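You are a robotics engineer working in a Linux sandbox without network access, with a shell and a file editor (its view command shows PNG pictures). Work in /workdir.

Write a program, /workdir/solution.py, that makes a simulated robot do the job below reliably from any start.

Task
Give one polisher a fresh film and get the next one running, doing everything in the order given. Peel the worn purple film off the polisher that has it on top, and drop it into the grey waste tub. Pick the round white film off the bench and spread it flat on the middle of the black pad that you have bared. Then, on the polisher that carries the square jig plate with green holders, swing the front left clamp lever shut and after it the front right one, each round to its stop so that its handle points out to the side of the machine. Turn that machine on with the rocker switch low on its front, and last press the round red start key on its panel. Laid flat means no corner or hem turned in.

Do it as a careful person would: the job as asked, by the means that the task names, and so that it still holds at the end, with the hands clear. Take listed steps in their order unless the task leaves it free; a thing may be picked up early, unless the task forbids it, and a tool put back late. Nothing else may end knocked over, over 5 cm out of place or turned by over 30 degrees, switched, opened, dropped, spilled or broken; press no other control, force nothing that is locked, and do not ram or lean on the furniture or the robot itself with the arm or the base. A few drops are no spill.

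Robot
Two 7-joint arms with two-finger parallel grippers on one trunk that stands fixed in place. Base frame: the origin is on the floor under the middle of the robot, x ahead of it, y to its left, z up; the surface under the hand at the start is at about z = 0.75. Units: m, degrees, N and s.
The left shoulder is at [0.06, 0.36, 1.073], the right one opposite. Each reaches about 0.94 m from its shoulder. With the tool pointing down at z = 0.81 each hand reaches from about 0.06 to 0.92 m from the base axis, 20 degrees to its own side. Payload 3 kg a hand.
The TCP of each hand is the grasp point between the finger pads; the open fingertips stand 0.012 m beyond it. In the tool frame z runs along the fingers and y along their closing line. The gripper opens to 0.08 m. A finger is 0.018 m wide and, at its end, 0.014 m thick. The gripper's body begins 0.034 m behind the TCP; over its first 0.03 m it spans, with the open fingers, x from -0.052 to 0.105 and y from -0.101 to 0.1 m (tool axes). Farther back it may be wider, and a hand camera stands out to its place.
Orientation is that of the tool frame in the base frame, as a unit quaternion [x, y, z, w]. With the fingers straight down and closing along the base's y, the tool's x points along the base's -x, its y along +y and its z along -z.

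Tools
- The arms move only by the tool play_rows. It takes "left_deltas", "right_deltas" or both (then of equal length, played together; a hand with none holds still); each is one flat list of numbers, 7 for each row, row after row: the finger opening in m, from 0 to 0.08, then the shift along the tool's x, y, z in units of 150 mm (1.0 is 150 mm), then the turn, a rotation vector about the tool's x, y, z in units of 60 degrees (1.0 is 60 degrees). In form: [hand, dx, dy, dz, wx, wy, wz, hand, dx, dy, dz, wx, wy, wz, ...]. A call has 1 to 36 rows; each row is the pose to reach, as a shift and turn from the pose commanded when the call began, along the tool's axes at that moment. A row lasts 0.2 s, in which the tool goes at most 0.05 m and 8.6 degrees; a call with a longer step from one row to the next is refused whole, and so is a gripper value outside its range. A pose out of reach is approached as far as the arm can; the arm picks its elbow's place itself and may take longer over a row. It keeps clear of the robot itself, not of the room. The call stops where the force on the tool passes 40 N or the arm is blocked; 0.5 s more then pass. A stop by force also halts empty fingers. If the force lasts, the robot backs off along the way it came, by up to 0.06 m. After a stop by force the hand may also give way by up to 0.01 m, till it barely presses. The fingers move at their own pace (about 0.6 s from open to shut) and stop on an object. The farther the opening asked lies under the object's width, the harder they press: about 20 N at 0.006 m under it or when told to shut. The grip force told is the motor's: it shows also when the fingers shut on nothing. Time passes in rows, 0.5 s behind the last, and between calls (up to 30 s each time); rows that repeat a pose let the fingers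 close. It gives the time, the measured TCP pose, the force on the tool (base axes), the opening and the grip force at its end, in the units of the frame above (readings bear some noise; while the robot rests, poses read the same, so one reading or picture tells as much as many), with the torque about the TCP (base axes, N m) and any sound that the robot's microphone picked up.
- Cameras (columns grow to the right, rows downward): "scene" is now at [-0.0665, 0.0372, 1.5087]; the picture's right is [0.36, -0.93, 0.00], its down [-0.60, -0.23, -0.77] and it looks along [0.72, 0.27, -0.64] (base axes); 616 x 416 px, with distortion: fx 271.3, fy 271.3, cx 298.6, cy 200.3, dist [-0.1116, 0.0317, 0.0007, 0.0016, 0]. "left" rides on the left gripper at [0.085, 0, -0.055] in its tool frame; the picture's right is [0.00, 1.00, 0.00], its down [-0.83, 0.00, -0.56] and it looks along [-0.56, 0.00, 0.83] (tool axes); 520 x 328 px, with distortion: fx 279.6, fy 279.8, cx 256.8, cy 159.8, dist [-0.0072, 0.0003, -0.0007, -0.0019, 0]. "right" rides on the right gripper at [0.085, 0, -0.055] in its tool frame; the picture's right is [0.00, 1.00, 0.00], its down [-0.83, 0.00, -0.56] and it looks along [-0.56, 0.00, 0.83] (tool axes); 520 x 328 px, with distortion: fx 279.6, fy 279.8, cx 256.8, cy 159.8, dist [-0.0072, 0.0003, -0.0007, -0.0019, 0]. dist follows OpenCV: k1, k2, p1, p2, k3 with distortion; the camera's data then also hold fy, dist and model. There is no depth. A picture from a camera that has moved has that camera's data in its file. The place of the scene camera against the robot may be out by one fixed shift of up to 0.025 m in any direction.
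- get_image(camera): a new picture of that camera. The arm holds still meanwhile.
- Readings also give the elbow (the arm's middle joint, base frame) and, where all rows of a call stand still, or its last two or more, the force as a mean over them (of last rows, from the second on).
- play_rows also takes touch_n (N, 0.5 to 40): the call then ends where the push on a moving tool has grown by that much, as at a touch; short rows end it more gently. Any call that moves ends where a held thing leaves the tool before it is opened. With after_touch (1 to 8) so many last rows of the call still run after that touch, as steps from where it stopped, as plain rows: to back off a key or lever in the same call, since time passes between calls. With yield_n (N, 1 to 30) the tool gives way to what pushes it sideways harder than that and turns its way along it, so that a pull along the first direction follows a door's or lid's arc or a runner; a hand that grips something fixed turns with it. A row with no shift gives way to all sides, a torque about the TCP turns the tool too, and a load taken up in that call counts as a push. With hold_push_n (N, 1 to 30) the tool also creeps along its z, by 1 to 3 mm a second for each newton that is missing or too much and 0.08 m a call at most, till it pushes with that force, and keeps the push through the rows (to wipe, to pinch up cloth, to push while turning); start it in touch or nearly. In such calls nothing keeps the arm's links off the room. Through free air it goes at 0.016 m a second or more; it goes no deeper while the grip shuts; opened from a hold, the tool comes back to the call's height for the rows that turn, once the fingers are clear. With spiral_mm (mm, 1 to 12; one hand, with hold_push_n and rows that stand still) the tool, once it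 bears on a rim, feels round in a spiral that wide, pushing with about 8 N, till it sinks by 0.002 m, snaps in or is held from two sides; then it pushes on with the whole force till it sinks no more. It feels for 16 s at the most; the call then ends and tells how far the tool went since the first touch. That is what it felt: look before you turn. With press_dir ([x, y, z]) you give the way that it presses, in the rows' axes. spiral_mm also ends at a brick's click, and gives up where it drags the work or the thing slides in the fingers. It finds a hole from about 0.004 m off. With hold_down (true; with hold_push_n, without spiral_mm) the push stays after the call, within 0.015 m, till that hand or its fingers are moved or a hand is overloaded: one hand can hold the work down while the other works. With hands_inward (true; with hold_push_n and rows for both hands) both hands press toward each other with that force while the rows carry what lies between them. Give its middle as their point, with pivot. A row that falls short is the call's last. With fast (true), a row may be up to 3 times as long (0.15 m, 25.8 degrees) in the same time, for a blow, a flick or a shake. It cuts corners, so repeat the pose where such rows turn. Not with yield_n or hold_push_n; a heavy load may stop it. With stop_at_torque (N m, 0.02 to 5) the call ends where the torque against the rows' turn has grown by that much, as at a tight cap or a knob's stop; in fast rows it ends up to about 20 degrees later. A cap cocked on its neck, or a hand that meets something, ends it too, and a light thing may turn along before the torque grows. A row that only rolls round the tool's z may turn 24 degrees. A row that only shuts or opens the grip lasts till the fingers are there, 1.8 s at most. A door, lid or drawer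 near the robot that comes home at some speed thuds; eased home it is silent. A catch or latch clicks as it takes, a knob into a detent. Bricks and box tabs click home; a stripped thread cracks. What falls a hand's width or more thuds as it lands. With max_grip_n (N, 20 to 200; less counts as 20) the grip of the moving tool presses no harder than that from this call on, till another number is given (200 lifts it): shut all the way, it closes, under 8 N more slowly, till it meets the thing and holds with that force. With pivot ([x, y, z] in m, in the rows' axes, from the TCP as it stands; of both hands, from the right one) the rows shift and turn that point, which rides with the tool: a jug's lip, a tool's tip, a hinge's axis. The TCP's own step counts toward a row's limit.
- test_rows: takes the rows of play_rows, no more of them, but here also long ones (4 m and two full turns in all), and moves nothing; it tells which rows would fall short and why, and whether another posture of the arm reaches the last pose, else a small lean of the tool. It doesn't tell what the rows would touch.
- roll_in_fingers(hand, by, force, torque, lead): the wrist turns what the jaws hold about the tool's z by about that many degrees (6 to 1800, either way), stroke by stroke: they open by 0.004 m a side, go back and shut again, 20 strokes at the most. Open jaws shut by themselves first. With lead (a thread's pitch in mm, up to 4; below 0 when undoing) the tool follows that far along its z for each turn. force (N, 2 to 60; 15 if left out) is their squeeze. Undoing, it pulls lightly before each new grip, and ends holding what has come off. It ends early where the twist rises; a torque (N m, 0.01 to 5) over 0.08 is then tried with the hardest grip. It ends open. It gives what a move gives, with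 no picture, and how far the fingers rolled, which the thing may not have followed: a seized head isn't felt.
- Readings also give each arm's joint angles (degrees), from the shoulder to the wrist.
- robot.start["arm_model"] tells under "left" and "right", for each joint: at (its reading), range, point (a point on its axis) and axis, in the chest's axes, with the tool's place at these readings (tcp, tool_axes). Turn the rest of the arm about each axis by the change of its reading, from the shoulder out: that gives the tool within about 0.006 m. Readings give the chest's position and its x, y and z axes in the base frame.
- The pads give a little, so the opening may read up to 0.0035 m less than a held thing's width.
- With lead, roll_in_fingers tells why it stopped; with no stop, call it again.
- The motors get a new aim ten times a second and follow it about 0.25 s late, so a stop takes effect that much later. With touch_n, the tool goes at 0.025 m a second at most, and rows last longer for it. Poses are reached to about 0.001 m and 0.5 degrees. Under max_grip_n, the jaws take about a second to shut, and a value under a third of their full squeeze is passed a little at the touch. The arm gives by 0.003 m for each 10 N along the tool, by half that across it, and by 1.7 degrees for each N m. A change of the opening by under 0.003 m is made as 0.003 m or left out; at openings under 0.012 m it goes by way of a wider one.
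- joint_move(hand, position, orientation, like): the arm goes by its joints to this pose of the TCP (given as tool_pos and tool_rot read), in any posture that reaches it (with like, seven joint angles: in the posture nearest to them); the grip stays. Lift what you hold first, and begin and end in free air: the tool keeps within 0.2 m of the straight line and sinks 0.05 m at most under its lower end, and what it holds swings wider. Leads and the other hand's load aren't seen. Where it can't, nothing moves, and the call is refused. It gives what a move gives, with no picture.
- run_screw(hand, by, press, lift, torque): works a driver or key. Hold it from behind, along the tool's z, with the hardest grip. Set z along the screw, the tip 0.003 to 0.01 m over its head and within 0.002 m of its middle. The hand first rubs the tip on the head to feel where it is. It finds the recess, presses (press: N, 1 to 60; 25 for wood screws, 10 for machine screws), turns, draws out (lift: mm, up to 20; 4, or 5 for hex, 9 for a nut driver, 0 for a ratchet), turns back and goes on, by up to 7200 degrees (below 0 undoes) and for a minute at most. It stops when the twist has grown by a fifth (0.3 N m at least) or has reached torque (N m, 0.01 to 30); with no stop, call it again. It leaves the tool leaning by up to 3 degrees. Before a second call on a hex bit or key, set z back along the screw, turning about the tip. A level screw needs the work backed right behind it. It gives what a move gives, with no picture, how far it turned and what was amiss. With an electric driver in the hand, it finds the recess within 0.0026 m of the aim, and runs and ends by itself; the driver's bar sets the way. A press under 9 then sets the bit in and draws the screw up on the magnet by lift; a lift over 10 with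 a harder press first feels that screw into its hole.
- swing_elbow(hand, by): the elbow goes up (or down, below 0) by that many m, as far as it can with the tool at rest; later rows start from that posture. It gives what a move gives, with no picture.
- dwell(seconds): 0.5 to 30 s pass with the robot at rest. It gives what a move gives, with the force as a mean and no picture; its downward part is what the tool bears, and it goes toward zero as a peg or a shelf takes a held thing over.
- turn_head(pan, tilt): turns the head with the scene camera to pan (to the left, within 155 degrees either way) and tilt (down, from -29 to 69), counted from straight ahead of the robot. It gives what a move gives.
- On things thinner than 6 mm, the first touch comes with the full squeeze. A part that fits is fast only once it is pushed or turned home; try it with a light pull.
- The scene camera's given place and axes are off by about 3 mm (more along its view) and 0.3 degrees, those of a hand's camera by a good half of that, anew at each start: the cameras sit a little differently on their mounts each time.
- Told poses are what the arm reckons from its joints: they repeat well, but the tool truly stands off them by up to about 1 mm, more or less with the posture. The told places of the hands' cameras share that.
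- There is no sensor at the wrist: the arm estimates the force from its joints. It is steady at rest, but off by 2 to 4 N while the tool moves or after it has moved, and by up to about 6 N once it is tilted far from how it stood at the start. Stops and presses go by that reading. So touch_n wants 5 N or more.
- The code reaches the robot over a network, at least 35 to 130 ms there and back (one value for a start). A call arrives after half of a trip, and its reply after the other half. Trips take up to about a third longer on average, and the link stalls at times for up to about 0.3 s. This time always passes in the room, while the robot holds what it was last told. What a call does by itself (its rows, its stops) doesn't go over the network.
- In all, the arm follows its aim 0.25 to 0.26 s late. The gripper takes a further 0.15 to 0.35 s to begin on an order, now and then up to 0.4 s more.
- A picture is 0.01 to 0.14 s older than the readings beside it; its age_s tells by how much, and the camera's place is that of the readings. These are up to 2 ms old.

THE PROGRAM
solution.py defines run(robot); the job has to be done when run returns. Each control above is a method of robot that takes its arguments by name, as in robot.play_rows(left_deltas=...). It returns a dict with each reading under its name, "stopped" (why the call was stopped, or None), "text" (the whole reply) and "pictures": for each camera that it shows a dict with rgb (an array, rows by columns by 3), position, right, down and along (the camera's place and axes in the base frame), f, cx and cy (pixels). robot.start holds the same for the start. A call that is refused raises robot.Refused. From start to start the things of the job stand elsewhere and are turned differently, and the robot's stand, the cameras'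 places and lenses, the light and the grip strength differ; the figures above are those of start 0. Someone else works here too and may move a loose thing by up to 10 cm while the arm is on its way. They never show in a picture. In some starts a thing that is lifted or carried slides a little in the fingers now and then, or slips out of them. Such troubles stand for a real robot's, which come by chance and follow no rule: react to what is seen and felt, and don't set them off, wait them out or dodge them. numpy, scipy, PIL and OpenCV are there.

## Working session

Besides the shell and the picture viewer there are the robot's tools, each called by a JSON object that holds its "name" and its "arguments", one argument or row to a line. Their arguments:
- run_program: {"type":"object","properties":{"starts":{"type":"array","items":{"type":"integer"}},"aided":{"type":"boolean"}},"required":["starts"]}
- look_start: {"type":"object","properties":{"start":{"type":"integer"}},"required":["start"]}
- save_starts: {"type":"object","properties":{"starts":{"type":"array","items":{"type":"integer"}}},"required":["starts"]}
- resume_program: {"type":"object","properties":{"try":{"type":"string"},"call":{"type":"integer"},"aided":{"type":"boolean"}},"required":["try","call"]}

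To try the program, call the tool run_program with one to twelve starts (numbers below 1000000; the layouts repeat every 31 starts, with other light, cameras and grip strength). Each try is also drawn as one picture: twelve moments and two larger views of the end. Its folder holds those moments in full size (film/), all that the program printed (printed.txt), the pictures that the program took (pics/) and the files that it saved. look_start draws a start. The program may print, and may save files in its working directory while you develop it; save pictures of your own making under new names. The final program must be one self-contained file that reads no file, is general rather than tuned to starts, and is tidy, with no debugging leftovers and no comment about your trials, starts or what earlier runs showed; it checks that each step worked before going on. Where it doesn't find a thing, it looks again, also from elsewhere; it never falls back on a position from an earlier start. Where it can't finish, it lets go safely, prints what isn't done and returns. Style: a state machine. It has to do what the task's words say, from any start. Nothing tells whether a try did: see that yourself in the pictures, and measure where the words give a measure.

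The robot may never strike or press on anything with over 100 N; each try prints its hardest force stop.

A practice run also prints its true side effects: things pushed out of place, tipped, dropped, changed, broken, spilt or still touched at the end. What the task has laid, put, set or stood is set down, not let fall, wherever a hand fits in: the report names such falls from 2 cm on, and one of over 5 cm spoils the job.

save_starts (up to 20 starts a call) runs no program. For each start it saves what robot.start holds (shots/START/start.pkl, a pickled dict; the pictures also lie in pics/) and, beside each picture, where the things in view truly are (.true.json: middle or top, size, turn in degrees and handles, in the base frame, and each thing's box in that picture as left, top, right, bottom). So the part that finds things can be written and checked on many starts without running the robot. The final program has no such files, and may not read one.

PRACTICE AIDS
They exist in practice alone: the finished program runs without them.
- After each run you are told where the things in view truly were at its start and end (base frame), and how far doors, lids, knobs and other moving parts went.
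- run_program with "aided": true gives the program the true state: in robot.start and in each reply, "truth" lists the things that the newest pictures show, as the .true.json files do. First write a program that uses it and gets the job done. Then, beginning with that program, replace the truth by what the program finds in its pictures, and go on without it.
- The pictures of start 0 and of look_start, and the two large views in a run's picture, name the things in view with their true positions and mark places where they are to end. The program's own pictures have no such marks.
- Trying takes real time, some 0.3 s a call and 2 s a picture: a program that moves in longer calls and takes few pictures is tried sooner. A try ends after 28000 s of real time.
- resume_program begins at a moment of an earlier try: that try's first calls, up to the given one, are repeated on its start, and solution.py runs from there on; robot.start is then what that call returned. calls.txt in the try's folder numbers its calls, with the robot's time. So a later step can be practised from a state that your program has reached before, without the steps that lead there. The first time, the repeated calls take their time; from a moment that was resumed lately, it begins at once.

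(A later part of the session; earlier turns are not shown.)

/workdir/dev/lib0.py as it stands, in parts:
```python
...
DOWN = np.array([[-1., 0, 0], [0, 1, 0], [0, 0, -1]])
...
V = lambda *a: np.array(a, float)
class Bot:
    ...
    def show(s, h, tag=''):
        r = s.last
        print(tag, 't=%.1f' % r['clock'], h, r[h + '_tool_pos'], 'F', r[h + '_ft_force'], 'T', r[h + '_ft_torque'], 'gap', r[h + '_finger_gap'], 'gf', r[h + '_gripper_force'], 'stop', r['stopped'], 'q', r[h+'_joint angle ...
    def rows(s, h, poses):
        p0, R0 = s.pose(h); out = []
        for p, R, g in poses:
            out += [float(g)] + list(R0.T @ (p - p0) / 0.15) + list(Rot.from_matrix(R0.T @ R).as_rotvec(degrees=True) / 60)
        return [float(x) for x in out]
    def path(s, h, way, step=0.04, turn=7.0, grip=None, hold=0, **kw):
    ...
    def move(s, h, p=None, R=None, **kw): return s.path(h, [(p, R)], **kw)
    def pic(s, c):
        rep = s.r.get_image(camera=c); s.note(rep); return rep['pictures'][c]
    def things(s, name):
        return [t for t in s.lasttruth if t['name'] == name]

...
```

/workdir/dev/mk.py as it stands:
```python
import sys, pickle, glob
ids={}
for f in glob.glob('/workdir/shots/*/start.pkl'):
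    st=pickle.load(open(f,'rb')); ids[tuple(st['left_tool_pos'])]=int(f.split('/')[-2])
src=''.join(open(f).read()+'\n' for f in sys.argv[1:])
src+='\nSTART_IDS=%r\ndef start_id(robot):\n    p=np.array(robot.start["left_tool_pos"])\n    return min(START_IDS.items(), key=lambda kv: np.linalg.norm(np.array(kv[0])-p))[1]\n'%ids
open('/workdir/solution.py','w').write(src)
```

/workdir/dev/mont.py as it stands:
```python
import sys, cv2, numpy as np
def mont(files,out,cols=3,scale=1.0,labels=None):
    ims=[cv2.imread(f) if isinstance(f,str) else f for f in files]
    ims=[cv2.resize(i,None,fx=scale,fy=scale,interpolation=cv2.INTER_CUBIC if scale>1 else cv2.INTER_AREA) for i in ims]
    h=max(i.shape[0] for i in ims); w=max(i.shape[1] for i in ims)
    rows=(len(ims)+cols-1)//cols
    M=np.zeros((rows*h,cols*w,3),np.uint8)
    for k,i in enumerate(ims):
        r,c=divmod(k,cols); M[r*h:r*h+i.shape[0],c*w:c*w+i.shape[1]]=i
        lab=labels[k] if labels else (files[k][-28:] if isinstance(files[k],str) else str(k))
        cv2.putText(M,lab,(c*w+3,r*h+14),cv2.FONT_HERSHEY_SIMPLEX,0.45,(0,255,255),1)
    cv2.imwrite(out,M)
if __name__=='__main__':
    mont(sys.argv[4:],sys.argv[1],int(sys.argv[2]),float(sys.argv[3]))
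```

{"name": "run_program", "arguments": {
  "starts": [0,1,4,6,7,9],
  "aided": true
}}

```text
start 0: the program ran to its end; ended at 23 s after 13 calls; force stops 0; side effects: none; picture: runs/007_start0/film.png
truly, at the start (base frame, m): polishing film middle [0.762, 0.419, 1.019], its own corners [[0.717, 0.464, 1.019], [0.717, 0.374, 1.019], [0.807, 0.374, 1.019], [0.807, 0.464, 1.019]], 100% lying open; waste water tub middle [0.478, 0.047, 0.8], turned 105.0 degrees; polishing film middle [0.49, 0.4, 0.75], its own corners [[0.445, 0.445, 0.75], [0.445, 0.355, 0.75], [0.535, 0.355, 0.75], [0.535, 0.445, 0.75]], 100% lying open; first polisher pad seat top [0.762, 0.419, 1.019], turned -90.0 degrees; front left clamp lever middle [0.658, 0.014, 1.043], turned to 115.0 degrees (shut 0.0, open 115.0); front right clamp lever middle [0.652, -0.162, 1.043], turned to 115.0 degrees (shut 0.0, open 115.0); mains switch middle [0.589, -0.152, 0.785], turned to -12.0 degrees (shut -12.0, open 12.0); start key middle [0.609, -0.125, 0.87], slid to -0.0 (shut 0.0, open 0.001); front right clamp lever middle [0.647, 0.324, 1.043], turned to 112.0 degrees (shut 0.0, open 115.0); front left clamp lever middle [0.651, 0.501, 1.043], turned to 115.0 degrees (shut 0.0, open 115.0); rubber polishing pad middle [0.762, 0.419, 1.016], turned -90.0 degrees; platen middle [0.762, 0.419, 1.008], turned to -0.0 degrees (shut 0.0, open 360.0); back right clamp lever middle [0.863, 0.325, 1.043], turned to 115.0 degrees (shut 0.0, open 115.0); back left clamp lever middle [0.861, 0.502, 1.043], turned to 115.0 degrees (shut 0.0, open 115.0); green-holder polishing jig middle [0.761, -0.073, 1.029], turned -91.0 degrees; start key middle [0.604, 0.361, 0.87],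 slid to -0.0 (shut 0.0, open 0.001)
truly, at the end (base frame, m): polishing film middle [0.762, 0.419, 1.019], its own corners [[0.717, 0.464, 1.019], [0.717, 0.374, 1.019], [0.807, 0.374, 1.019], [0.807, 0.464, 1.019]], 100% lying open; waste water tub middle [0.478, 0.047, 0.8], turned 105.0 degrees; polishing film middle [0.49, 0.4, 0.751], its own corners [[0.445, 0.445, 0.75], [0.446, 0.355, 0.75], [0.535, 0.356, 0.75], [0.535, 0.446, 0.75]], 100% lying open; first polisher pad seat top [0.762, 0.419, 1.019], turned -90.0 degrees; front left clamp lever middle [0.658, 0.014, 1.043], turned to 115.0 degrees (shut 0.0, open 115.0); front right clamp lever middle [0.652, -0.162, 1.043], turned to 115.0 degrees (shut 0.0, open 115.0); mains switch middle [0.589, -0.152, 0.785], turned to -12.0 degrees (shut -12.0, open 12.0); start key middle [0.609, -0.125, 0.87], slid to -0.0 (shut 0.0, open 0.001); clear key middle [0.604, 0.384, 0.87], slid to -0.0 (shut 0.0, open 0.001); mains switch middle [0.584, 0.334, 0.785], turned to 12.0 degrees (shut -12.0, open 12.0); start key middle [0.604, 0.361, 0.87], slid to -0.0 (shut 0.0, open 0.001); masking tape roll middle [0.644, 0.223, 0.76], turned -60.0 degrees; first fibre polisher middle [0.73, 0.416, 0.912], turned -90.0 degrees; front right clamp lever middle [0.647, 0.324, 1.043], turned to 112.0 degrees (shut 0.0, open 115.0); water bottle middle [0.613, 0.117, 0.828], turned -70.0 degrees; bottle cap middle [0.613, 0.117, 0.902], turned -70.0 degrees
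truly, parts that move: front left clamp lever turns from 0 (shut) to 115 (open) degrees: 115 at the start, 115 to 115 on the way, 115 at the end; front right clamp lever turns from 0 (shut) to 115 (open) degrees: 115 at the start, 115 to 115 on the way, 115 at the end; mains switch turns from -12 (shut) to 12 (open) degrees: -12 at the start, -12 to -12 on the way, -12 at the end; start key slides from 0 (shut) to 1 (open) mm: -0 at the start, -0 to -0 on the way, -0 at the end; front right clamp lever turns from 0 (shut) to 115 (open) degrees: 112 at the start, 112 to 112 on the way, 112 at the end; front left clamp lever turns from 0 (shut) to 115 (open) degrees: 115 at the start, 115 to 115 on the way, 115 at the end; platen turns from 0 (shut) to 360 (open) degrees: -0 at the start, -0 to -0 on the way, -0 at the end; back right clamp lever turns from 0 (shut) to 115 (open) degrees: 115 at the start, 115 to 115 on the way, 115 at the end
(('t', 0.008), 0.02, 8, 0, 0.0)
W pressed t=7.8 left [0.4351, 0.4001, 0.7634] F [-0.9, 1.0, 6.9] T [-0.16, 0.01, 0.1] gap 0.02 gf 0.1 stop None q [-3.6, 18.4, -1.2, 157.2, 5.2, 4.3, -9.9]
W shut t=13.9 left [0.4348, 0.4002, 0.7634] F [-0.2, 0.9, 3.9] T [-0.17, -0.11, 0.12] gap 0.0014 gf 0.0 stop None q [-3.9, 18.4, -1.0, 157.3, 5.3, 4.1, -10.0]
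    W [0.491, 0.4, 0.75] top 0.751 [[0.446, 0.445, 0.75], [0.446, 0.355, 0.75], [0.536, 0.356, 0.75], [0.535, 0.445, 0.75]] 1.0
    W up [0.49, 0.4, 0.751] top 0.752 [[0.445, 0.445, 0.75], [0.446, 0.355, 0.75], [0.535, 0.356, 0.75], [0.535, 0.446, 0.75]] 1.0
 t=15.8 left [0.4337, 0.3993, 0.8082] F [-0.2, 0.2, -0.6] T [-0.16, -0.08, -0.11] gap 0.0 gf 15.6 stop None q [-1.7, 8.3, -3.5, 159.8, 3.1, 11.7, -8.2]
    W after [0.49, 0.4, 0.751] top 0.752 [[0.445, 0.445, 0.75], [0.446, 0.355, 0.75], [0.535, 0.356, 0.75], [0.535, 0.446, 0.75]] 1.0

start 1: the program crashed; ended at 0 s after 1 calls; force stops 0; side effects: none; picture: runs/007_start1/film.png
truly, at the start (base frame, m): polishing film middle [0.762, 0.469, 1.019], its own corners [[0.717, 0.514, 1.019], [0.717, 0.424, 1.019], [0.807, 0.424, 1.019], [0.807, 0.514, 1.019]], 100% lying open; waste water tub middle [0.455, 0.167, 0.8], turned -83.0 degrees; polishing film middle [0.49, 0.45, 0.75], its own corners [[0.445, 0.495, 0.75], [0.445, 0.405, 0.75], [0.535, 0.405, 0.75], [0.535, 0.495, 0.75]], 100% lying open; first polisher pad seat top [0.762, 0.469, 1.019], turned -90.0 degrees; front left clamp lever middle [0.658, 0.064, 1.043], turned to 115.0 degrees (shut 0.0, open 115.0); front right clamp lever middle [0.652, -0.112, 1.043], turned to 115.0 degrees (shut 0.0, open 115.0); mains switch middle [0.589, -0.102, 0.785], turned to -12.0 degrees (shut -12.0, open 12.0); start key middle [0.609, -0.075, 0.87], slid to -0.0 (shut 0.0, open 0.001); front right clamp lever middle [0.647, 0.374, 1.043], turned to 112.0 degrees (shut 0.0, open 115.0); green-holder polishing jig middle [0.761, -0.023, 1.029], turned -91.0 degrees; back right clamp lever middle [0.851, -0.131, 1.043], turned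 to 0.0 degrees (shut 0.0, open 115.0); front left clamp lever middle [0.651, 0.551, 1.043], turned to 115.0 degrees (shut 0.0, open 115.0); clear key middle [0.609, -0.053, 0.87], slid to -0.0 (shut 0.0, open 0.001); jog key middle [0.61, -0.03, 0.87], slid to -0.0 (shut 0.0, open 0.001); back left clamp lever middle [0.858, 0.084, 1.043], turned to 0.0 degrees (shut 0.0, open 115.0)
truly, at the end (base frame, m): polishing film middle [0.762, 0.469, 1.019], its own corners [[0.717, 0.514, 1.019], [0.717, 0.424, 1.019], [0.807, 0.424, 1.019], [0.807, 0.514, 1.019]], 100% lying open; waste water tub middle [0.455, 0.167, 0.8], turned -83.0 degrees; polishing film middle [0.49, 0.45, 0.75], its own corners [[0.445, 0.495, 0.75], [0.445, 0.405, 0.75], [0.535, 0.405, 0.75], [0.535, 0.495, 0.75]], 100% lying open; first polisher pad seat top [0.762, 0.469, 1.019], turned -90.0 degrees; front left clamp lever middle [0.658, 0.064, 1.043], turned to 115.0 degrees (shut 0.0, open 115.0); front right clamp lever middle [0.652, -0.112, 1.043], turned to 115.0 degrees (shut 0.0, open 115.0); mains switch middle [0.589, -0.102, 0.785], turned to -12.0 degrees (shut -12.0, open 12.0); start key middle [0.609, -0.075, 0.87], slid to -0.0 (shut 0.0, open 0.001); front right clamp lever middle [0.647, 0.374, 1.043], turned to 112.0 degrees (shut 0.0, open 115.0); green-holder polishing jig middle [0.761, -0.023, 1.029], turned -91.0 degrees; back right clamp lever middle [0.851, -0.131, 1.043], turned to 0.0 degrees (shut 0.0, open 115.0); front left clamp lever middle [0.651, 0.551, 1.043], turned to 115.0 degrees (shut 0.0, open 115.0); clear key middle [0.609, -0.053, 0.87], slid to -0.0 (shut 0.0, open 0.001); jog key middle [0.61, -0.03, 0.87], slid to -0.0 (shut 0.0, open 0.001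); back left clamp lever middle [0.858, 0.084, 1.043], turned to 0.0 degrees (shut 0.0, open 115.0)
truly, parts that move: front left clamp lever turns from 0 (shut) to 115 (open) degrees: 115 at the start, 115 to 115 on the way, 115 at the end; front right clamp lever turns from 0 (shut) to 115 (open) degrees: 115 at the start, 115 to 115 on the way, 115 at the end; mains switch turns from -12 (shut) to 12 (open) degrees: -12 at the start, -12 to -12 on the way, -12 at the end; start key slides from 0 (shut) to 1 (open) mm: -0 at the start, -0 to -0 on the way, -0 at the end; front right clamp lever turns from 0 (shut) to 115 (open) degrees: 112 at the start, 112 to 112 on the way, 112 at the end; back right clamp lever turns from 0 (shut) to 115 (open) degrees: 0 at the start, 0 to 0 on the way, 0 at the end; front left clamp lever turns from 0 (shut) to 115 (open) degrees: 115 at the start, 115 to 115 on the way, 115 at the end; clear key slides from 0 (shut) to 1 (open) mm: -0 at the start, -0 to -0 on the way, -0 at the end
(('t', 0.005), 0.03, 8, 0, 0.0)
Traceback (most recent call last):
  File "solution.py", line 85, in run
    b.path('left', [(V(w[0]-0.02,w[1],1.12),DOWN),(w+V(0,0,0.06),DOWN)])
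    ~~~~~~^^^^^^^^^^^^^^^^^^^^^^^^^^^^^^^^^^^^^^^^^^^^^^^^^^^^^^^^^^^^^^
  File "solution.py", line 43, in path
    rep = s.note(s.r.play_rows(**{h + '_deltas': s.rows(h, poses[:36])}, **kw)); poses = poses[36:]
                 ~~~~~~~~~~~~~^^^^^^^^^^^^^^^^^^^^^^^^^^^^^^^^^^^^^^^^^^^^^^^^
Refused: 0.0801 is not a number from 0 to 0.08

start 4: the program crashed; ended at 0 s after 1 calls; force stops 0; side effects: none; picture: runs/007_start4/film.png
truly, at the start (base frame, m): polishing film middle [0.712, 0.419, 1.019], its own corners [[0.667, 0.464, 1.019], [0.667, 0.374, 1.019], [0.757, 0.374, 1.019], [0.757, 0.464, 1.019]], 100% lying open; waste water tub middle [0.403, 0.146, 0.8], turned -88.0 degrees; polishing film middle [0.44, 0.4, 0.75], its own corners [[0.395, 0.445, 0.75], [0.395, 0.355, 0.75], [0.485, 0.355, 0.75], [0.485, 0.445, 0.75]], 100% lying open; first polisher pad seat top [0.712, 0.419, 1.019], turned -90.0 degrees; front left clamp lever middle [0.608, 0.014, 1.043], turned to 115.0 degrees (shut 0.0, open 115.0); front right clamp lever middle [0.602, -0.162, 1.043], turned to 115.0 degrees (shut 0.0, open 115.0); mains switch middle [0.539, -0.152, 0.785], turned to -12.0 degrees (shut -12.0, open 12.0); start key middle [0.559, -0.125, 0.87], slid to -0.0 (shut 0.0, open 0.001); front right clamp lever middle [0.597, 0.324, 1.043], turned to 112.0 degrees (shut 0.0, open 115.0); front left clamp lever middle [0.601, 0.501, 1.043], turned to 115.0 degrees (shut 0.0, open 115.0); green-holder polishing jig middle [0.711, -0.072, 1.029], turned -91.0 degrees; rubber polishing pad middle [0.712, 0.419, 1.016], turned -90.0 degrees; platen middle [0.718, -0.069, 1.008], turned to 0.0 degrees (shut 0.0, open 360.0); platen middle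 [0.712, 0.419, 1.008], turned to -0.0 degrees (shut 0.0, open 360.0); back right clamp lever middle [0.801, -0.181, 1.043], turned to 0.0 degrees (shut 0.0, open 115.0); back right clamp lever middle [0.813, 0.326, 1.043], turned to 115.0 degrees (shut 0.0, open 115.0)
truly, at the end (base frame, m): polishing film middle [0.712, 0.419, 1.019], its own corners [[0.667, 0.464, 1.019], [0.667, 0.374, 1.019], [0.757, 0.374, 1.019], [0.757, 0.464, 1.019]], 100% lying open; waste water tub middle [0.403, 0.146, 0.8], turned -88.0 degrees; polishing film middle [0.44, 0.4, 0.75], its own corners [[0.395, 0.445, 0.75], [0.395, 0.355, 0.75], [0.485, 0.355, 0.75], [0.485, 0.445, 0.75]], 100% lying open; first polisher pad seat top [0.712, 0.419, 1.019], turned -90.0 degrees; front left clamp lever middle [0.608, 0.014, 1.043], turned to 115.0 degrees (shut 0.0, open 115.0); front right clamp lever middle [0.602, -0.162, 1.043], turned to 115.0 degrees (shut 0.0, open 115.0); mains switch middle [0.539, -0.152, 0.785], turned to -12.0 degrees (shut -12.0, open 12.0); start key middle [0.559, -0.125, 0.87], slid to -0.0 (shut 0.0, open 0.001); front right clamp lever middle [0.597, 0.324, 1.043], turned to 112.0 degrees (shut 0.0, open 115.0); front left clamp lever middle [0.601, 0.501, 1.043], turned to 115.0 degrees (shut 0.0, open 115.0); green-holder polishing jig middle [0.711, -0.072, 1.029], turned -91.0 degrees; rubber polishing pad middle [0.712, 0.419, 1.016], turned -90.0 degrees; platen middle [0.718, -0.069, 1.008], turned to 0.0 degrees (shut 0.0, open 360.0); platen middle [0.712, 0.419, 1.008], turned to -0.0 degrees (shut 0.0, open 360.0); back right clamp lever middle [0.801, -0.181, 1.043], turned to 0.0 degrees (shut 0.0, open 115.0); back right clamp lever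 middle [0.813, 0.326, 1.043], turned to 115.0 degrees (shut 0.0, open 115.0)
truly, parts that move: front left clamp lever turns from 0 (shut) to 115 (open) degrees: 115 at the start, 115 to 115 on the way, 115 at the end; front right clamp lever turns from 0 (shut) to 115 (open) degrees: 115 at the start, 115 to 115 on the way, 115 at the end; mains switch turns from -12 (shut) to 12 (open) degrees: -12 at the start, -12 to -12 on the way, -12 at the end; start key slides from 0 (shut) to 1 (open) mm: -0 at the start, -0 to -0 on the way, -0 at the end; front right clamp lever turns from 0 (shut) to 115 (open) degrees: 112 at the start, 112 to 112 on the way, 112 at the end; front left clamp lever turns from 0 (shut) to 115 (open) degrees: 115 at the start, 115 to 115 on the way, 115 at the end; platen turns from 0 (shut) to 360 (open) degrees: 0 at the start, 0 to 0 on the way, 0 at the end; platen turns from 0 (shut) to 360 (open) degrees: -0 at the start, -0 to -0 on the way, -0 at the end
(('r', 0.0045), 0.015, 8, 0, 0.0)
Traceback (most recent call last):
  File "solution.py", line 85, in run
    b.path('left', [(V(w[0]-0.02,w[1],1.12),DOWN),(w+V(0,0,0.06),DOWN)])
    ~~~~~~^^^^^^^^^^^^^^^^^^^^^^^^^^^^^^^^^^^^^^^^^^^^^^^^^^^^^^^^^^^^^^
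  File "solution.py", line 43, in path
    rep = s.note(s.r.play_rows(**{h + '_deltas': s.rows(h, poses[:36])}, **kw)); poses = poses[36:]
                 ~~~~~~~~~~~~~^^^^^^^^^^^^^^^^^^^^^^^^^^^^^^^^^^^^^^^^^^^^^^^^
Refused: 0.0802 is not a number from 0 to 0.08

start 6: the program ran to its end; ended at 18 s after 13 calls; force stops 0; side effects: none; picture: runs/007_start6/film.png
truly, at the start (base frame, m): polishing film middle [0.762, 0.419, 1.019], its own corners [[0.717, 0.464, 1.019], [0.717, 0.374, 1.019], [0.807, 0.374, 1.019], [0.807, 0.464, 1.019]], 100% lying open; waste water tub middle [0.462, -0.021, 0.8], turned -72.0 degrees; polishing film middle [0.49, 0.4, 0.75], its own corners [[0.445, 0.445, 0.75], [0.445, 0.355, 0.75], [0.535, 0.355, 0.75], [0.535, 0.445, 0.75]], 100% lying open; first polisher pad seat top [0.762, 0.419, 1.019], turned -90.0 degrees; front left clamp lever middle [0.658, 0.014, 1.043], turned to 115.0 degrees (shut 0.0, open 115.0); front right clamp lever middle [0.652, -0.162, 1.043], turned to 115.0 degrees (shut 0.0, open 115.0); mains switch middle [0.589, -0.152, 0.785], turned to -12.0 degrees (shut -12.0, open 12.0); start key middle [0.609, -0.125, 0.87], slid to -0.0 (shut 0.0, open 0.001); front right clamp lever middle [0.647, 0.324, 1.043], turned to 112.0 degrees (shut 0.0, open 115.0); front left clamp lever middle [0.651, 0.501, 1.043], turned to 115.0 degrees (shut 0.0, open 115.0); rubber polishing pad middle [0.762, 0.419, 1.016], turned -90.0 degrees; platen middle [0.762, 0.419, 1.008], turned to -0.0 degrees (shut 0.0, open 360.0); back right clamp lever middle [0.863, 0.326, 1.043], turned to 115.0 degrees (shut 0.0, open 115.0); back left clamp lever middle [0.86, 0.503, 1.043],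 turned to 115.0 degrees (shut 0.0, open 115.0); green-holder polishing jig middle [0.761, -0.072, 1.029], turned -91.0 degrees; start key middle [0.604, 0.362, 0.87], slid to -0.0 (shut 0.0, open 0.001)
truly, at the end (base frame, m): polishing film middle [0.762, 0.419, 1.019], its own corners [[0.717, 0.464, 1.019], [0.717, 0.374, 1.019], [0.807, 0.374, 1.019], [0.807, 0.464, 1.019]], 100% lying open; waste water tub middle [0.462, -0.021, 0.8], turned -72.0 degrees; polishing film middle [0.49, 0.401, 0.75], its own corners [[0.446, 0.446, 0.75], [0.445, 0.357, 0.75], [0.535, 0.356, 0.75], [0.535, 0.446, 0.75]], 100% lying open; first polisher pad seat top [0.762, 0.419, 1.019], turned -90.0 degrees; front left clamp lever middle [0.658, 0.014, 1.043], turned to 115.0 degrees (shut 0.0, open 115.0); front right clamp lever middle [0.652, -0.162, 1.043], turned to 115.0 degrees (shut 0.0, open 115.0); mains switch middle [0.589, -0.152, 0.785], turned to -12.0 degrees (shut -12.0, open 12.0); start key middle [0.609, -0.125, 0.87], slid to -0.0 (shut 0.0, open 0.001); mains switch middle [0.584, 0.334, 0.785], turned to 12.0 degrees (shut -12.0, open 12.0); masking tape roll middle [0.644, 0.223, 0.76], turned -60.0 degrees; first fibre polisher middle [0.73, 0.416, 0.912], turned -90.0 degrees; front right clamp lever middle [0.647, 0.324, 1.043], turned to 112.0 degrees (shut 0.0, open 115.0); water bottle middle [0.613, 0.117, 0.828], turned -70.0 degrees; bottle cap middle [0.613, 0.117, 0.902], turned -70.0 degrees; platen middle [0.762, 0.419, 1.008], turned to -0.0 degrees (shut 0.0, open 360.0); rubber polishing pad middle [0.762, 0.419, 1.016], turned -90.0 degrees
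truly, parts that move: front left clamp lever turns from 0 (shut) to 115 (open) degrees: 115 at the start, 115 to 115 on the way, 115 at the end; front right clamp lever turns from 0 (shut) to 115 (open) degrees: 115 at the start, 115 to 115 on the way, 115 at the end; mains switch turns from -12 (shut) to 12 (open) degrees: -12 at the start, -12 to -12 on the way, -12 at the end; start key slides from 0 (shut) to 1 (open) mm: -0 at the start, -0 to -0 on the way, -0 at the end; front right clamp lever turns from 0 (shut) to 115 (open) degrees: 112 at the start, 112 to 112 on the way, 112 at the end; front left clamp lever turns from 0 (shut) to 115 (open) degrees: 115 at the start, 115 to 115 on the way, 115 at the end; platen turns from 0 (shut) to 360 (open) degrees: -0 at the start, -0 to -0 on the way, -0 at the end; back right clamp lever turns from 0 (shut) to 115 (open) degrees: 115 at the start, 115 to 115 on the way, 115 at the end
(('r', 0.0085), 0.023, 8, 0, 0.0)
W pressed t=7.6 left [0.4905, 0.4547, 0.7632] F [-1.4, 0.3, 8.3] T [0.01, -0.02, -0.11] gap 0.0229 gf 0.2 stop None q [-10.0, 23.0, -1.7, 146.0, 3.0, 11.3, -14.4]
W shut t=9.2 left [0.4905, 0.455, 0.7632] F [0.9, 1.1, 7.4] T [0.03, 0.05, 0.04] gap 0.0 gf 24.8 stop None q [-10.2, 23.0, -1.6, 146.1, 3.1, 10.9, -14.6]
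    W [0.491, 0.402, 0.75] top 0.75 [[0.446, 0.447, 0.75], [0.446, 0.357, 0.75], [0.535, 0.357, 0.75], [0.536, 0.446, 0.75]] 1.0
    W up [0.49, 0.401, 0.75] top 0.75 [[0.446, 0.446, 0.75], [0.445, 0.357, 0.75], [0.535, 0.356, 0.75], [0.535, 0.446, 0.75]] 1.0
 t=11.1 left [0.4887, 0.4547, 0.8068] F [-0.5, -0.4, 0.6] T [0.18, -0.24, 0.07] gap 0.0 gf 24.6 stop None q [-9.3, 14.9, -2.7, 148.2, 2.0, 17.2, -13.7]
    W after [0.49, 0.401, 0.75] top 0.75 [[0.446, 0.446, 0.75], [0.445, 0.357, 0.75], [0.535, 0.356, 0.75], [0.535, 0.446, 0.75]] 1.0

start 7: the program ran to its end; ended at 23 s after 13 calls; force stops 2, the hardest at 40 N; side effects: none; picture: runs/007_start7/film.png
truly, at the start (base frame, m): polishing film middle [0.712, 0.369, 1.019], its own corners [[0.667, 0.414, 1.019], [0.667, 0.324, 1.019], [0.757, 0.324, 1.019], [0.757, 0.414, 1.019]], 100% lying open; waste water tub middle [0.42, 0.086, 0.8], turned -10.0 degrees; polishing film middle [0.44, 0.35, 0.75], its own corners [[0.395, 0.395, 0.75], [0.395, 0.305, 0.75], [0.485, 0.305, 0.75], [0.485, 0.395, 0.75]], 100% lying open; first polisher pad seat top [0.712, 0.369, 1.019], turned -90.0 degrees; front left clamp lever middle [0.608, -0.036, 1.043], turned to 115.0 degrees (shut 0.0, open 115.0); front right clamp lever middle [0.602, -0.212, 1.043], turned to 115.0 degrees (shut 0.0, open 115.0); mains switch middle [0.539, -0.202, 0.785], turned to -12.0 degrees (shut -12.0, open 12.0); start key middle [0.559, -0.175, 0.87], slid to -0.0 (shut 0.0, open 0.001); front right clamp lever middle [0.597, 0.274, 1.043], turned to 112.0 degrees (shut 0.0, open 115.0); back right clamp lever middle [0.801, -0.231, 1.043], turned to 0.0 degrees (shut 0.0, open 115.0); green-holder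 polishing jig middle [0.711, -0.122, 1.029], turned -91.0 degrees; front left clamp lever middle [0.601, 0.451, 1.043], turned to 115.0 degrees (shut 0.0, open 115.0); rubber polishing pad middle [0.712, 0.369, 1.016], turned -90.0 degrees; platen middle [0.712, 0.369, 1.008], turned to -0.0 degrees (shut 0.0, open 360.0); back right clamp lever middle [0.813, 0.276, 1.043], turned to 115.0 degrees (shut 0.0, open 115.0); back left clamp lever middle [0.808, -0.016, 1.043], turned to 0.0 degrees (shut 0.0, open 115.0)
truly, at the end (base frame, m): polishing film middle [0.712, 0.369, 1.019], its own corners [[0.667, 0.414, 1.019], [0.667, 0.324, 1.019], [0.757, 0.324, 1.019], [0.757, 0.414, 1.019]], 100% lying open; waste water tub middle [0.42, 0.086, 0.8], turned -10.0 degrees; polishing film middle [0.432, 0.35, 0.754], its own corners [[0.387, 0.393, 0.756], [0.387, 0.308, 0.756], [0.476, 0.305, 0.753], [0.476, 0.394, 0.751]], 100% lying open; first polisher pad seat top [0.712, 0.369, 1.019], turned -90.0 degrees; front left clamp lever middle [0.608, -0.036, 1.043], turned to 115.0 degrees (shut 0.0, open 115.0); front right clamp lever middle [0.602, -0.212, 1.043], turned to 115.0 degrees (shut 0.0, open 115.0); mains switch middle [0.539, -0.202, 0.785], turned to -12.0 degrees (shut -12.0, open 12.0); start key middle [0.559, -0.175, 0.87], slid to -0.0 (shut 0.0, open 0.001); mains switch middle [0.534, 0.284, 0.785], turned to 12.0 degrees (shut -12.0, open 12.0); masking tape roll middle [0.594, 0.173, 0.76], turned -60.0 degrees; first fibre polisher middle [0.68, 0.366, 0.912], turned -90.0 degrees; front right clamp lever middle [0.597, 0.274, 1.043], turned to 112.0 degrees (shut 0.0, open 115.0); front left clamp lever middle [0.601, 0.451, 1.043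], turned to 115.0 degrees (shut 0.0, open 115.0); water bottle middle [0.563, 0.067, 0.828], turned -70.0 degrees; bottle cap middle [0.563, 0.067, 0.902], turned -70.0 degrees; platen middle [0.712, 0.369, 1.008], turned to -0.0 degrees (shut 0.0, open 360.0)
truly, parts that move: front left clamp lever turns from 0 (shut) to 115 (open) degrees: 115 at the start, 115 to 115 on the way, 115 at the end; front right clamp lever turns from 0 (shut) to 115 (open) degrees: 115 at the start, 115 to 115 on the way, 115 at the end; mains switch turns from -12 (shut) to 12 (open) degrees: -12 at the start, -12 to -12 on the way, -12 at the end; start key slides from 0 (shut) to 1 (open) mm: -0 at the start, -0 to -0 on the way, -0 at the end; front right clamp lever turns from 0 (shut) to 115 (open) degrees: 112 at the start, 112 to 112 on the way, 112 at the end; back right clamp lever turns from 0 (shut) to 115 (open) degrees: 0 at the start, 0 to 0 on the way, 0 at the end; front left clamp lever turns from 0 (shut) to 115 (open) degrees: 115 at the start, 115 to 115 on the way, 115 at the end; platen turns from 0 (shut) to 360 (open) degrees: -0 at the start, -0 to -0 on the way, -0 at the end
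(('t', 0.012), 0.04, 8, 0, 0.008)
W pressed t=7.9 left [0.3901, 0.3496, 0.7629] F [-1.8, -1.1, 0.6] T [0.13, -0.06, 0.0] gap 0.04 gf 0.1 stop stopped in row 5 (left hand): the force on the tool passed its limit at 40 N (the readings are from after the stop); the commanded pose is now the measured one q [2.6, 15.6, 0.2, 165.1, 3.8, -0.8, -1.0]
W shut t=10.2 left [0.3899, 0.3496, 0.7638] F [0.4, -0.4, 1.1] T [0.1, 0.05, -0.06] gap 0.0084 gf 0.6 stop stopped in row 3 (left hand): the force on the tool passed its limit at 40 N (the readings are from after the stop); the commanded pose is now the measured one q [2.5, 15.5, 0.3, 165.3, 3.8, -1.1, -1.0]
    W [0.436, 0.35, 0.756] top 0.767 [[0.389, 0.384, 0.754], [0.39, 0.315, 0.753], [0.479, 0.306, 0.76], [0.478, 0.394, 0.758]] 0.95
    W up [0.429, 0.35, 0.771] top 0.812 [[0.384, 0.382, 0.784], [0.383, 0.318, 0.783], [0.466, 0.307, 0.751], [0.467, 0.392, 0.751]] 0.88
 t=12.1 left [0.3892, 0.35, 0.8094] F [-0.2, -0.8, -0.3] T [0.11, 0.15, -0.23] gap 0.0084 gf 0.0 stop None q [5.2, 3.5, -3.1, 167.8, 1.3, 8.8, 0.8]
    W after [0.432, 0.35, 0.754] top 0.776 [[0.387, 0.393, 0.756], [0.387, 0.308, 0.756], [0.476, 0.305, 0.753], [0.476, 0.394, 0.751]] 1.0

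start 9: the program crashed; ended at 0 s after 1 calls; force stops 0; side effects: none; picture: runs/007_start9/film.png
truly, at the start (base frame, m): polishing film middle [0.712, 0.469, 1.019], its own corners [[0.667, 0.514, 1.019], [0.667, 0.424, 1.019], [0.757, 0.424, 1.019], [0.757, 0.514, 1.019]], 100% lying open; waste water tub middle [0.421, 0.17, 0.8], turned -6.0 degrees; polishing film middle [0.44, 0.45, 0.75], its own corners [[0.395, 0.495, 0.75], [0.395, 0.405, 0.75], [0.485, 0.405, 0.75], [0.485, 0.495, 0.75]], 100% lying open; first polisher pad seat top [0.712, 0.469, 1.019], turned -90.0 degrees; front left clamp lever middle [0.608, 0.064, 1.043], turned to 115.0 degrees (shut 0.0, open 115.0); front right clamp lever middle [0.602, -0.112, 1.043], turned to 115.0 degrees (shut 0.0, open 115.0); mains switch middle [0.539, -0.102, 0.785], turned to -12.0 degrees (shut -12.0, open 12.0); start key middle [0.559, -0.075, 0.87], slid to -0.0 (shut 0.0, open 0.001); front right clamp lever middle [0.597, 0.374, 1.043], turned to 112.0 degrees (shut 0.0, open 115.0); front left clamp lever middle [0.601, 0.551, 1.043], turned to 115.0 degrees (shut 0.0, open 115.0); rubber polishing pad middle [0.712, 0.469, 1.016], turned -90.0 degrees; platen middle [0.712, 0.469, 1.008], turned to -0.0 degrees (shut 0.0, open 360.0); green-holder polishing jig middle [0.711, -0.023, 1.029], turned -91.0 degrees; start key middle [0.554, 0.411, 0.87], slid to -0.0 (shut 0.0, open 0.001); clear key middle [0.554, 0.434, 0.87], slid to -0.0 (shut 0.0, open 0.001); platen middle [0.718, -0.02, 1.008], turned to 0.0 degrees (shut 0.0, open 360.0)
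truly, at the end (base frame, m): polishing film middle [0.712, 0.469, 1.019], its own corners [[0.667, 0.514, 1.019], [0.667, 0.424, 1.019], [0.757, 0.424, 1.019], [0.757, 0.514, 1.019]], 100% lying open; waste water tub middle [0.421, 0.17, 0.8], turned -6.0 degrees; polishing film middle [0.44, 0.45, 0.75], its own corners [[0.395, 0.495, 0.75], [0.395, 0.405, 0.75], [0.485, 0.405, 0.75], [0.485, 0.495, 0.75]], 100% lying open; first polisher pad seat top [0.712, 0.469, 1.019], turned -90.0 degrees; front left clamp lever middle [0.608, 0.064, 1.043], turned to 115.0 degrees (shut 0.0, open 115.0); front right clamp lever middle [0.602, -0.112, 1.043], turned to 115.0 degrees (shut 0.0, open 115.0); mains switch middle [0.539, -0.102, 0.785], turned to -12.0 degrees (shut -12.0, open 12.0); start key middle [0.559, -0.075, 0.87], slid to -0.0 (shut 0.0, open 0.001); front right clamp lever middle [0.597, 0.374, 1.043], turned to 112.0 degrees (shut 0.0, open 115.0); front left clamp lever middle [0.601, 0.551, 1.043], turned to 115.0 degrees (shut 0.0, open 115.0); rubber polishing pad middle [0.712, 0.469, 1.016], turned -90.0 degrees; platen middle [0.712, 0.469, 1.008], turned to -0.0 degrees (shut 0.0, open 360.0); green-holder polishing jig middle [0.711, -0.023, 1.029], turned -91.0 degrees; start key middle [0.554, 0.411, 0.87], slid to -0.0 (shut 0.0, open 0.001); clear key middle [0.554, 0.434, 0.87], slid to -0.0 (shut 0.0, open 0.001); platen middle [0.718, -0.02, 1.008], turned to 0.0 degrees (shut 0.0, open 360.0)
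truly, parts that move: front left clamp lever turns from 0 (shut) to 115 (open) degrees: 115 at the start, 115 to 115 on the way, 115 at the end; front right clamp lever turns from 0 (shut) to 115 (open) degrees: 115 at the start, 115 to 115 on the way, 115 at the end; mains switch turns from -12 (shut) to 12 (open) degrees: -12 at the start, -12 to -12 on the way, -12 at the end; start key slides from 0 (shut) to 1 (open) mm: -0 at the start, -0 to -0 on the way, -0 at the end; front right clamp lever turns from 0 (shut) to 115 (open) degrees: 112 at the start, 112 to 112 on the way, 112 at the end; front left clamp lever turns from 0 (shut) to 115 (open) degrees: 115 at the start, 115 to 115 on the way, 115 at the end; platen turns from 0 (shut) to 360 (open) degrees: -0 at the start, -0 to -0 on the way, -0 at the end; clear key slides from 0 (shut) to 1 (open) mm: -0 at the start, -0 to -0 on the way, -0 at the end
(('t', 0.0635), 0.05, 12, 0, 0.008)
Traceback (most recent call last):
  File "solution.py", line 85, in run
    b.path('left', [(V(w[0]-0.02,w[1],1.12),DOWN),(w+V(0,0,0.06),DOWN)])
    ~~~~~~^^^^^^^^^^^^^^^^^^^^^^^^^^^^^^^^^^^^^^^^^^^^^^^^^^^^^^^^^^^^^^
  File "solution.py", line 43, in path
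    rep = s.note(s.r.play_rows(**{h + '_deltas': s.rows(h, poses[:36])}, **kw)); poses = poses[36:]
                 ~~~~~~~~~~~~~^^^^^^^^^^^^^^^^^^^^^^^^^^^^^^^^^^^^^^^^^^^^^^^^
Refused: 0.0801 is not a number from 0 to 0.08
```

```bash
cd /workdir; sed -i "s/out += \[float(g)\]/out += [float(np.clip(g, 0, 0.08))]/" dev/lib0.py; python3 dev/mont.py dev/m1.png 3 1.1 $(for s in 0 6 7; do ls runs/007_start$s/pics/*left.png | tail -3; done)
```

```text
(no output)
```

View /workdir/dev/m1.png

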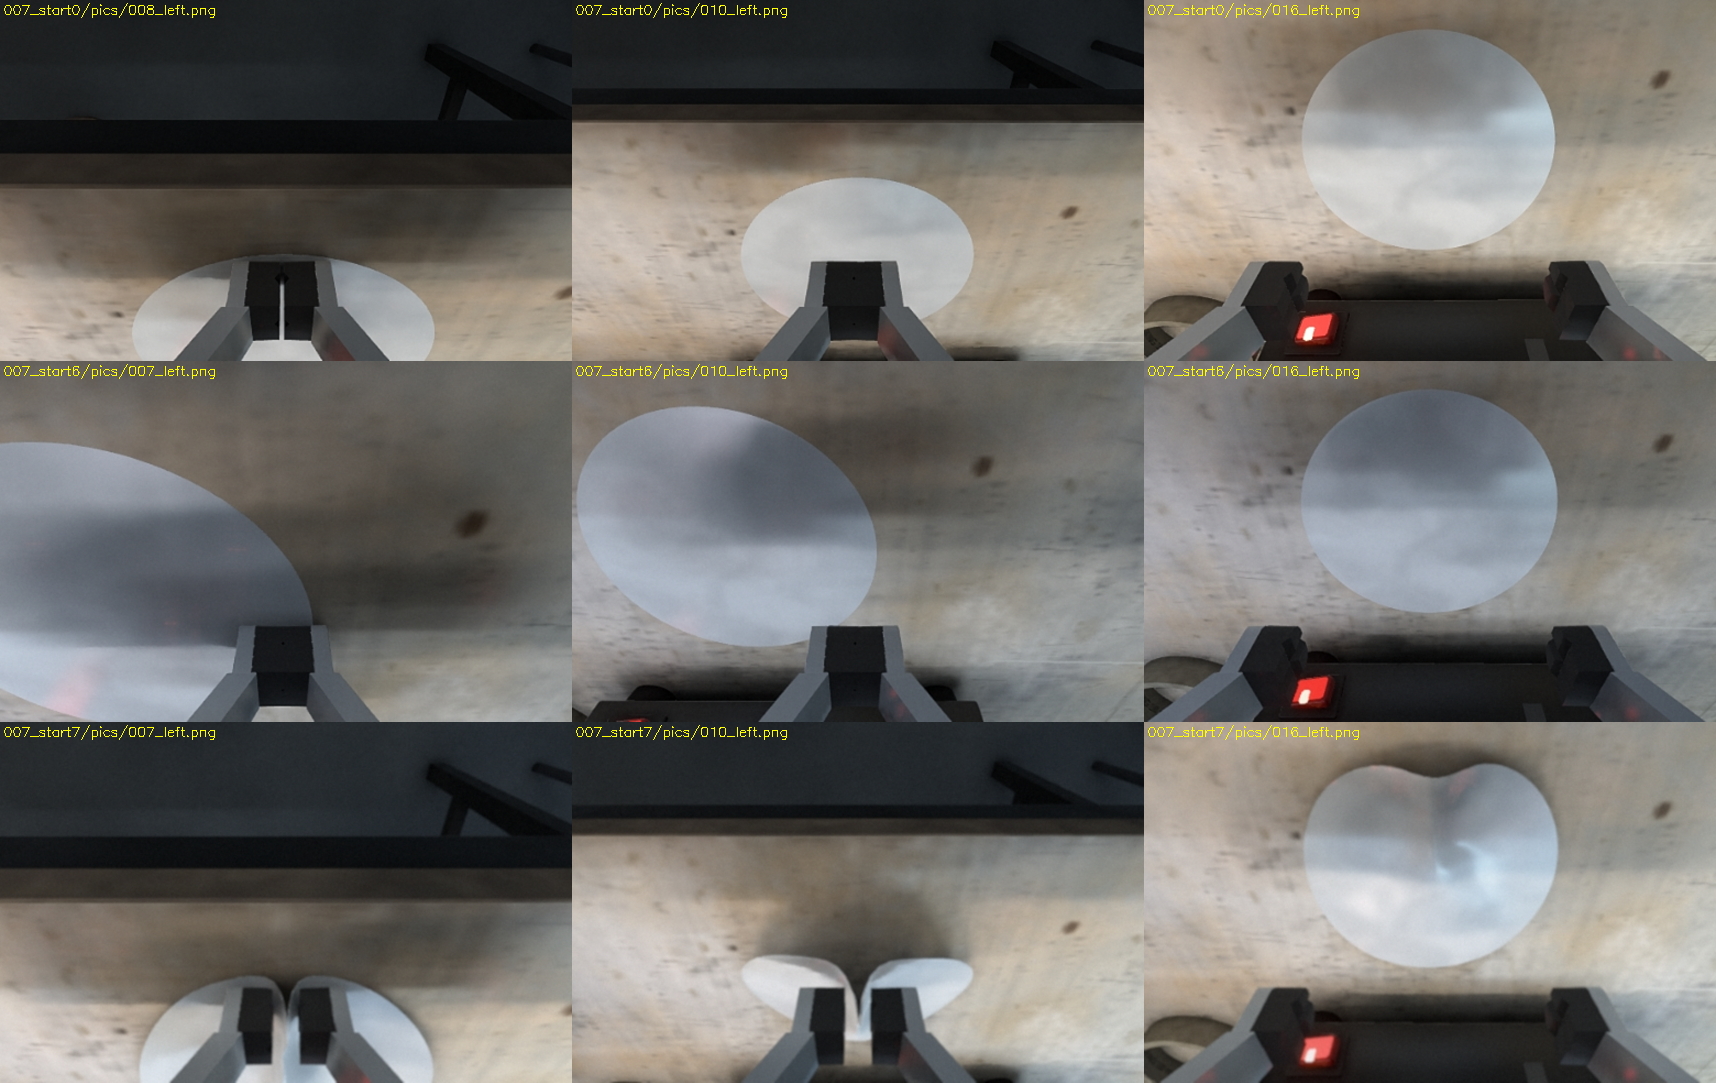

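```bash
cd /workdir; cat > dev/e6.py <<'E'
def film(b, near):
    return min(b.things('polishing film'), key=lambda t: np.linalg.norm(V(*t['centre'])-near))
def films(b, tag, near):
    t = film(b, near)
    print('   ', tag, t['centre'], 'top', t['top_z'], [c[2] for c in t['own_corners']], t['lies_open'])
    return V(*t['centre'])
def pinch(b, c, gap, F, shut, tag=''):
    R = DOWN
    p = c.copy(); p[2]=0.75
    b.move('left', p+V(0,0,0.04), R, grip=gap, hold=2)
    b.move('left', p+V(0,0,0.016), R, step=0.012)
    b.move('left', None, None, hold=6, hold_push_n=F)
    b.move('left', None, None, grip=shut, hold=1, hold_push_n=F); b.show('left', tag+' shut')
    films(b, tag, c)
    b.pic('left')
    b.move('left', p+V(0,0,0.09), R, step=0.008, hold=4)
    b.pic('left'); films(b, tag+' up', c)
    b.move('left', p+V(0,0,0.016), R, step=0.008); films(b, tag+' down', c)
    b.move('left', None, None, grip=0.08, hold=3); films(b, tag+' open', c)
    b.move('left', p+V(0,0,0.08), DOWN, step=0.012, hold=5); b.pic('left'); return films(b, tag+' after', c)
def run(robot):
    b = Bot(robot)
    fs = sorted([V(*t['centre']) for t in b.things('polishing film')], key=lambda p: p[2]); w, seat = fs[0], fs[-1]
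    b.path('left', [(V(w[0]-0.04,w[1],1.12),DOWN),(w+V(0,0,0.06),DOWN)])
    for gap, shut in [(0.08,0.04),(0.08,0.03),(0.08,0.022),(0.06,0.016)]:
        w = pinch(b, w, gap, 8, shut, tag='%.3f>%.3f'%(gap,shut))
E
python3 dev/mk.py dev/lib0.py dev/e6.py
```

```text
(no output)
```

{"name": "run_program", "arguments": {
  "starts": [12],
  "aided": true
}}

```text
start 12: the program ran to its end; ended at 71 s after 45 calls; force stops 0; side effects: none; picture: runs/008_start12/film.png
truly, at the start (base frame, m): polishing film middle [0.812, 0.419, 1.019], its own corners [[0.767, 0.464, 1.019], [0.767, 0.374, 1.019], [0.857, 0.374, 1.019], [0.857, 0.464, 1.019]], 100% lying open; waste water tub middle [0.525, 0.062, 0.8], turned -3.0 degrees; polishing film middle [0.54, 0.4, 0.75], its own corners [[0.495, 0.445, 0.75], [0.495, 0.355, 0.75], [0.585, 0.355, 0.75], [0.585, 0.445, 0.75]], 100% lying open; first polisher pad seat top [0.812, 0.419, 1.019], turned -90.0 degrees; front left clamp lever middle [0.708, 0.014, 1.043], turned to 115.0 degrees (shut 0.0, open 115.0); front right clamp lever middle [0.702, -0.162, 1.043], turned to 115.0 degrees (shut 0.0, open 115.0); mains switch middle [0.639, -0.152, 0.785], turned to -12.0 degrees (shut -12.0, open 12.0); start key middle [0.659, -0.125, 0.87], slid to -0.0 (shut 0.0, open 0.001); front right clamp lever middle [0.697, 0.324, 1.043], turned to 112.0 degrees (shut 0.0, open 115.0); front left clamp lever middle [0.701, 0.501, 1.043], turned to 115.0 degrees (shut 0.0, open 115.0); green-holder polishing jig middle [0.811, -0.073, 1.029], turned -91.0 degrees; rubber polishing pad middle [0.812, 0.419, 1.016], turned -90.0 degrees; platen middle [0.812, 0.419, 1.008], turned to -0.0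 degrees (shut 0.0, open 360.0)
truly, at the end (base frame, m): polishing film middle [0.812, 0.419, 1.019], its own corners [[0.767, 0.464, 1.019], [0.767, 0.374, 1.019], [0.857, 0.374, 1.019], [0.857, 0.464, 1.019]], 100% lying open; waste water tub middle [0.525, 0.062, 0.8], turned -3.0 degrees; polishing film middle [0.532, 0.411, 0.762], its own corners [[0.5, 0.431, 0.796], [0.501, 0.368, 0.75], [0.585, 0.386, 0.766], [0.552, 0.46, 0.751]], 82% lying open; first polisher pad seat top [0.812, 0.419, 1.019], turned -90.0 degrees; front left clamp lever middle [0.708, 0.014, 1.043], turned to 115.0 degrees (shut 0.0, open 115.0); front right clamp lever middle [0.702, -0.162, 1.043], turned to 115.0 degrees (shut 0.0, open 115.0); mains switch middle [0.639, -0.152, 0.785], turned to -12.0 degrees (shut -12.0, open 12.0); start key middle [0.659, -0.125, 0.87], slid to -0.0 (shut 0.0, open 0.001); mains switch middle [0.634, 0.334, 0.785], turned to 12.0 degrees (shut -12.0, open 12.0); masking tape roll middle [0.694, 0.223, 0.76], turned -60.0 degrees; first fibre polisher middle [0.78, 0.416, 0.912], turned -90.0 degrees; front right clamp lever middle [0.697, 0.324, 1.043], turned to 112.0 degrees (shut 0.0, open 115.0); front left clamp lever middle [0.701, 0.501, 1.043], turned to 115.0 degrees (shut 0.0, open 115.0); water bottle middle [0.663, 0.117, 0.828], turned -70.0 degrees; bottle cap middle [0.663, 0.117, 0.902], turned -70.0 degrees; platen middle [0.812, 0.419, 1.008], turned to -0.0 degrees (shut 0.0, open 360.0)
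truly, parts that move: front left clamp lever turns from 0 (shut) to 115 (open) degrees: 115 at the start, 115 to 115 on the way, 115 at the end; front right clamp lever turns from 0 (shut) to 115 (open) degrees: 115 at the start, 115 to 115 on the way, 115 at the end; mains switch turns from -12 (shut) to 12 (open) degrees: -12 at the start, -12 to -12 on the way, -12 at the end; start key slides from 0 (shut) to 1 (open) mm: -0 at the start, -0 to -0 on the way, -0 at the end; front right clamp lever turns from 0 (shut) to 115 (open) degrees: 112 at the start, 112 to 112 on the way, 112 at the end; front left clamp lever turns from 0 (shut) to 115 (open) degrees: 115 at the start, 115 to 115 on the way, 115 at the end; platen turns from 0 (shut) to 360 (open) degrees: -0 at the start, -0 to -0 on the way, -0 at the end; front left clamp lever turns from 0 (shut) to 115 (open) degrees: 115 at the start, 115 to 115 on the way, 115 at the end
0.080>0.040 shut t=9.5 left [0.5413, 0.4001, 0.7634] F [-1.8, 0.4, 8.0] T [0.08, -0.12, 0.18] gap 0.0388 gf 1.2 stop None q [-2.9, 26.5, -1.4, 138.5, 2.4, 14.9, -6.4]
    0.080>0.040 [0.541, 0.4, 0.759] top 0.787 [0.772, 0.75, 0.764, 0.75] 0.7
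    0.080>0.040 up [0.538, 0.398, 0.835] top 0.861 [0.817, 0.813, 0.824, 0.826] 0.58
    0.080>0.040 down [0.54, 0.401, 0.773] top 0.795 [0.752, 0.759, 0.766, 0.75] 0.59
    0.080>0.040 open [0.542, 0.405, 0.763] top 0.781 [0.761, 0.759, 0.756, 0.75] 0.98
    0.080>0.040 after [0.541, 0.404, 0.755] top 0.765 [0.765, 0.75, 0.754, 0.75] 1.0
0.080>0.030 shut t=26.9 left [0.5423, 0.4042, 0.7637] F [-1.0, 0.2, 8.3] T [-0.39, 0.14, 0.06] gap 0.0287 gf 1.9 stop None q [-3.3, 26.5, -1.5, 138.2, 2.3, 15.3, -6.9]
    0.080>0.030 [0.541, 0.402, 0.762] top 0.79 [0.765, 0.751, 0.759, 0.762] 0.58
    0.080>0.030 up [0.535, 0.404, 0.829] top 0.862 [0.826, 0.814, 0.832, 0.828] 0.69
    0.080>0.030 down [0.536, 0.402, 0.76] top 0.794 [0.756, 0.75, 0.764, 0.75] 0.74
    0.080>0.030 open [0.537, 0.404, 0.758] top 0.768 [0.757, 0.755, 0.762, 0.753] 1.0
    0.080>0.030 after [0.537, 0.404, 0.758] top 0.768 [0.758, 0.756, 0.762, 0.753] 1.0
0.080>0.022 shut t=43.9 left [0.538, 0.4046, 0.7632] F [-0.1, -0.6, 7.1] T [-0.08, 0.02, 0.13] gap 0.0213 gf 1.8 stop None q [-3.9, 26.2, -1.1, 138.9, 2.0, 14.8, -7.4]
    0.080>0.022 [0.542, 0.405, 0.763] top 0.788 [0.771, 0.75, 0.759, 0.75] 0.5
    0.080>0.022 up [0.536, 0.406, 0.836] top 0.859 [0.849, 0.821, 0.836, 0.814] 0.52
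    0.080>0.022 down [0.537, 0.406, 0.766] top 0.788 [0.779, 0.75, 0.767, 0.75] 0.57
    0.080>0.022 open [0.531, 0.406, 0.759] top 0.777 [0.777, 0.75, 0.765, 0.754] 0.98
    0.080>0.022 after [0.531, 0.407, 0.76] top 0.776 [0.776, 0.752, 0.768, 0.755] 0.99
0.060>0.016 shut t=60.5 left [0.5316, 0.407, 0.7642] F [-0.9, 0.1, 2.3] T [-0.04, -0.01, 0.2] gap 0.0148 gf 2.9 stop stopped in row 1 (left hand): the held thing left the tool; the commanded pose is now the measured one q [-3.7, 25.5, -1.5, 140.2, 1.9, 14.0, -6.9]
    0.060>0.016 [0.534, 0.411, 0.761] top 0.786 [0.786, 0.751, 0.761, 0.757] 0.56
    0.060>0.016 up [0.533, 0.411, 0.832] top 0.866 [0.864, 0.814, 0.83, 0.806] 0.51
    0.060>0.016 down [0.534, 0.411, 0.762] top 0.794 [0.792, 0.75, 0.754, 0.75] 0.58
    0.060>0.016 open [0.532, 0.411, 0.762] top 0.796 [0.796, 0.75, 0.766, 0.751] 0.82
    0.060>0.016 after [0.532, 0.411, 0.762] top 0.796 [0.796, 0.75, 0.766, 0.751] 0.82
```

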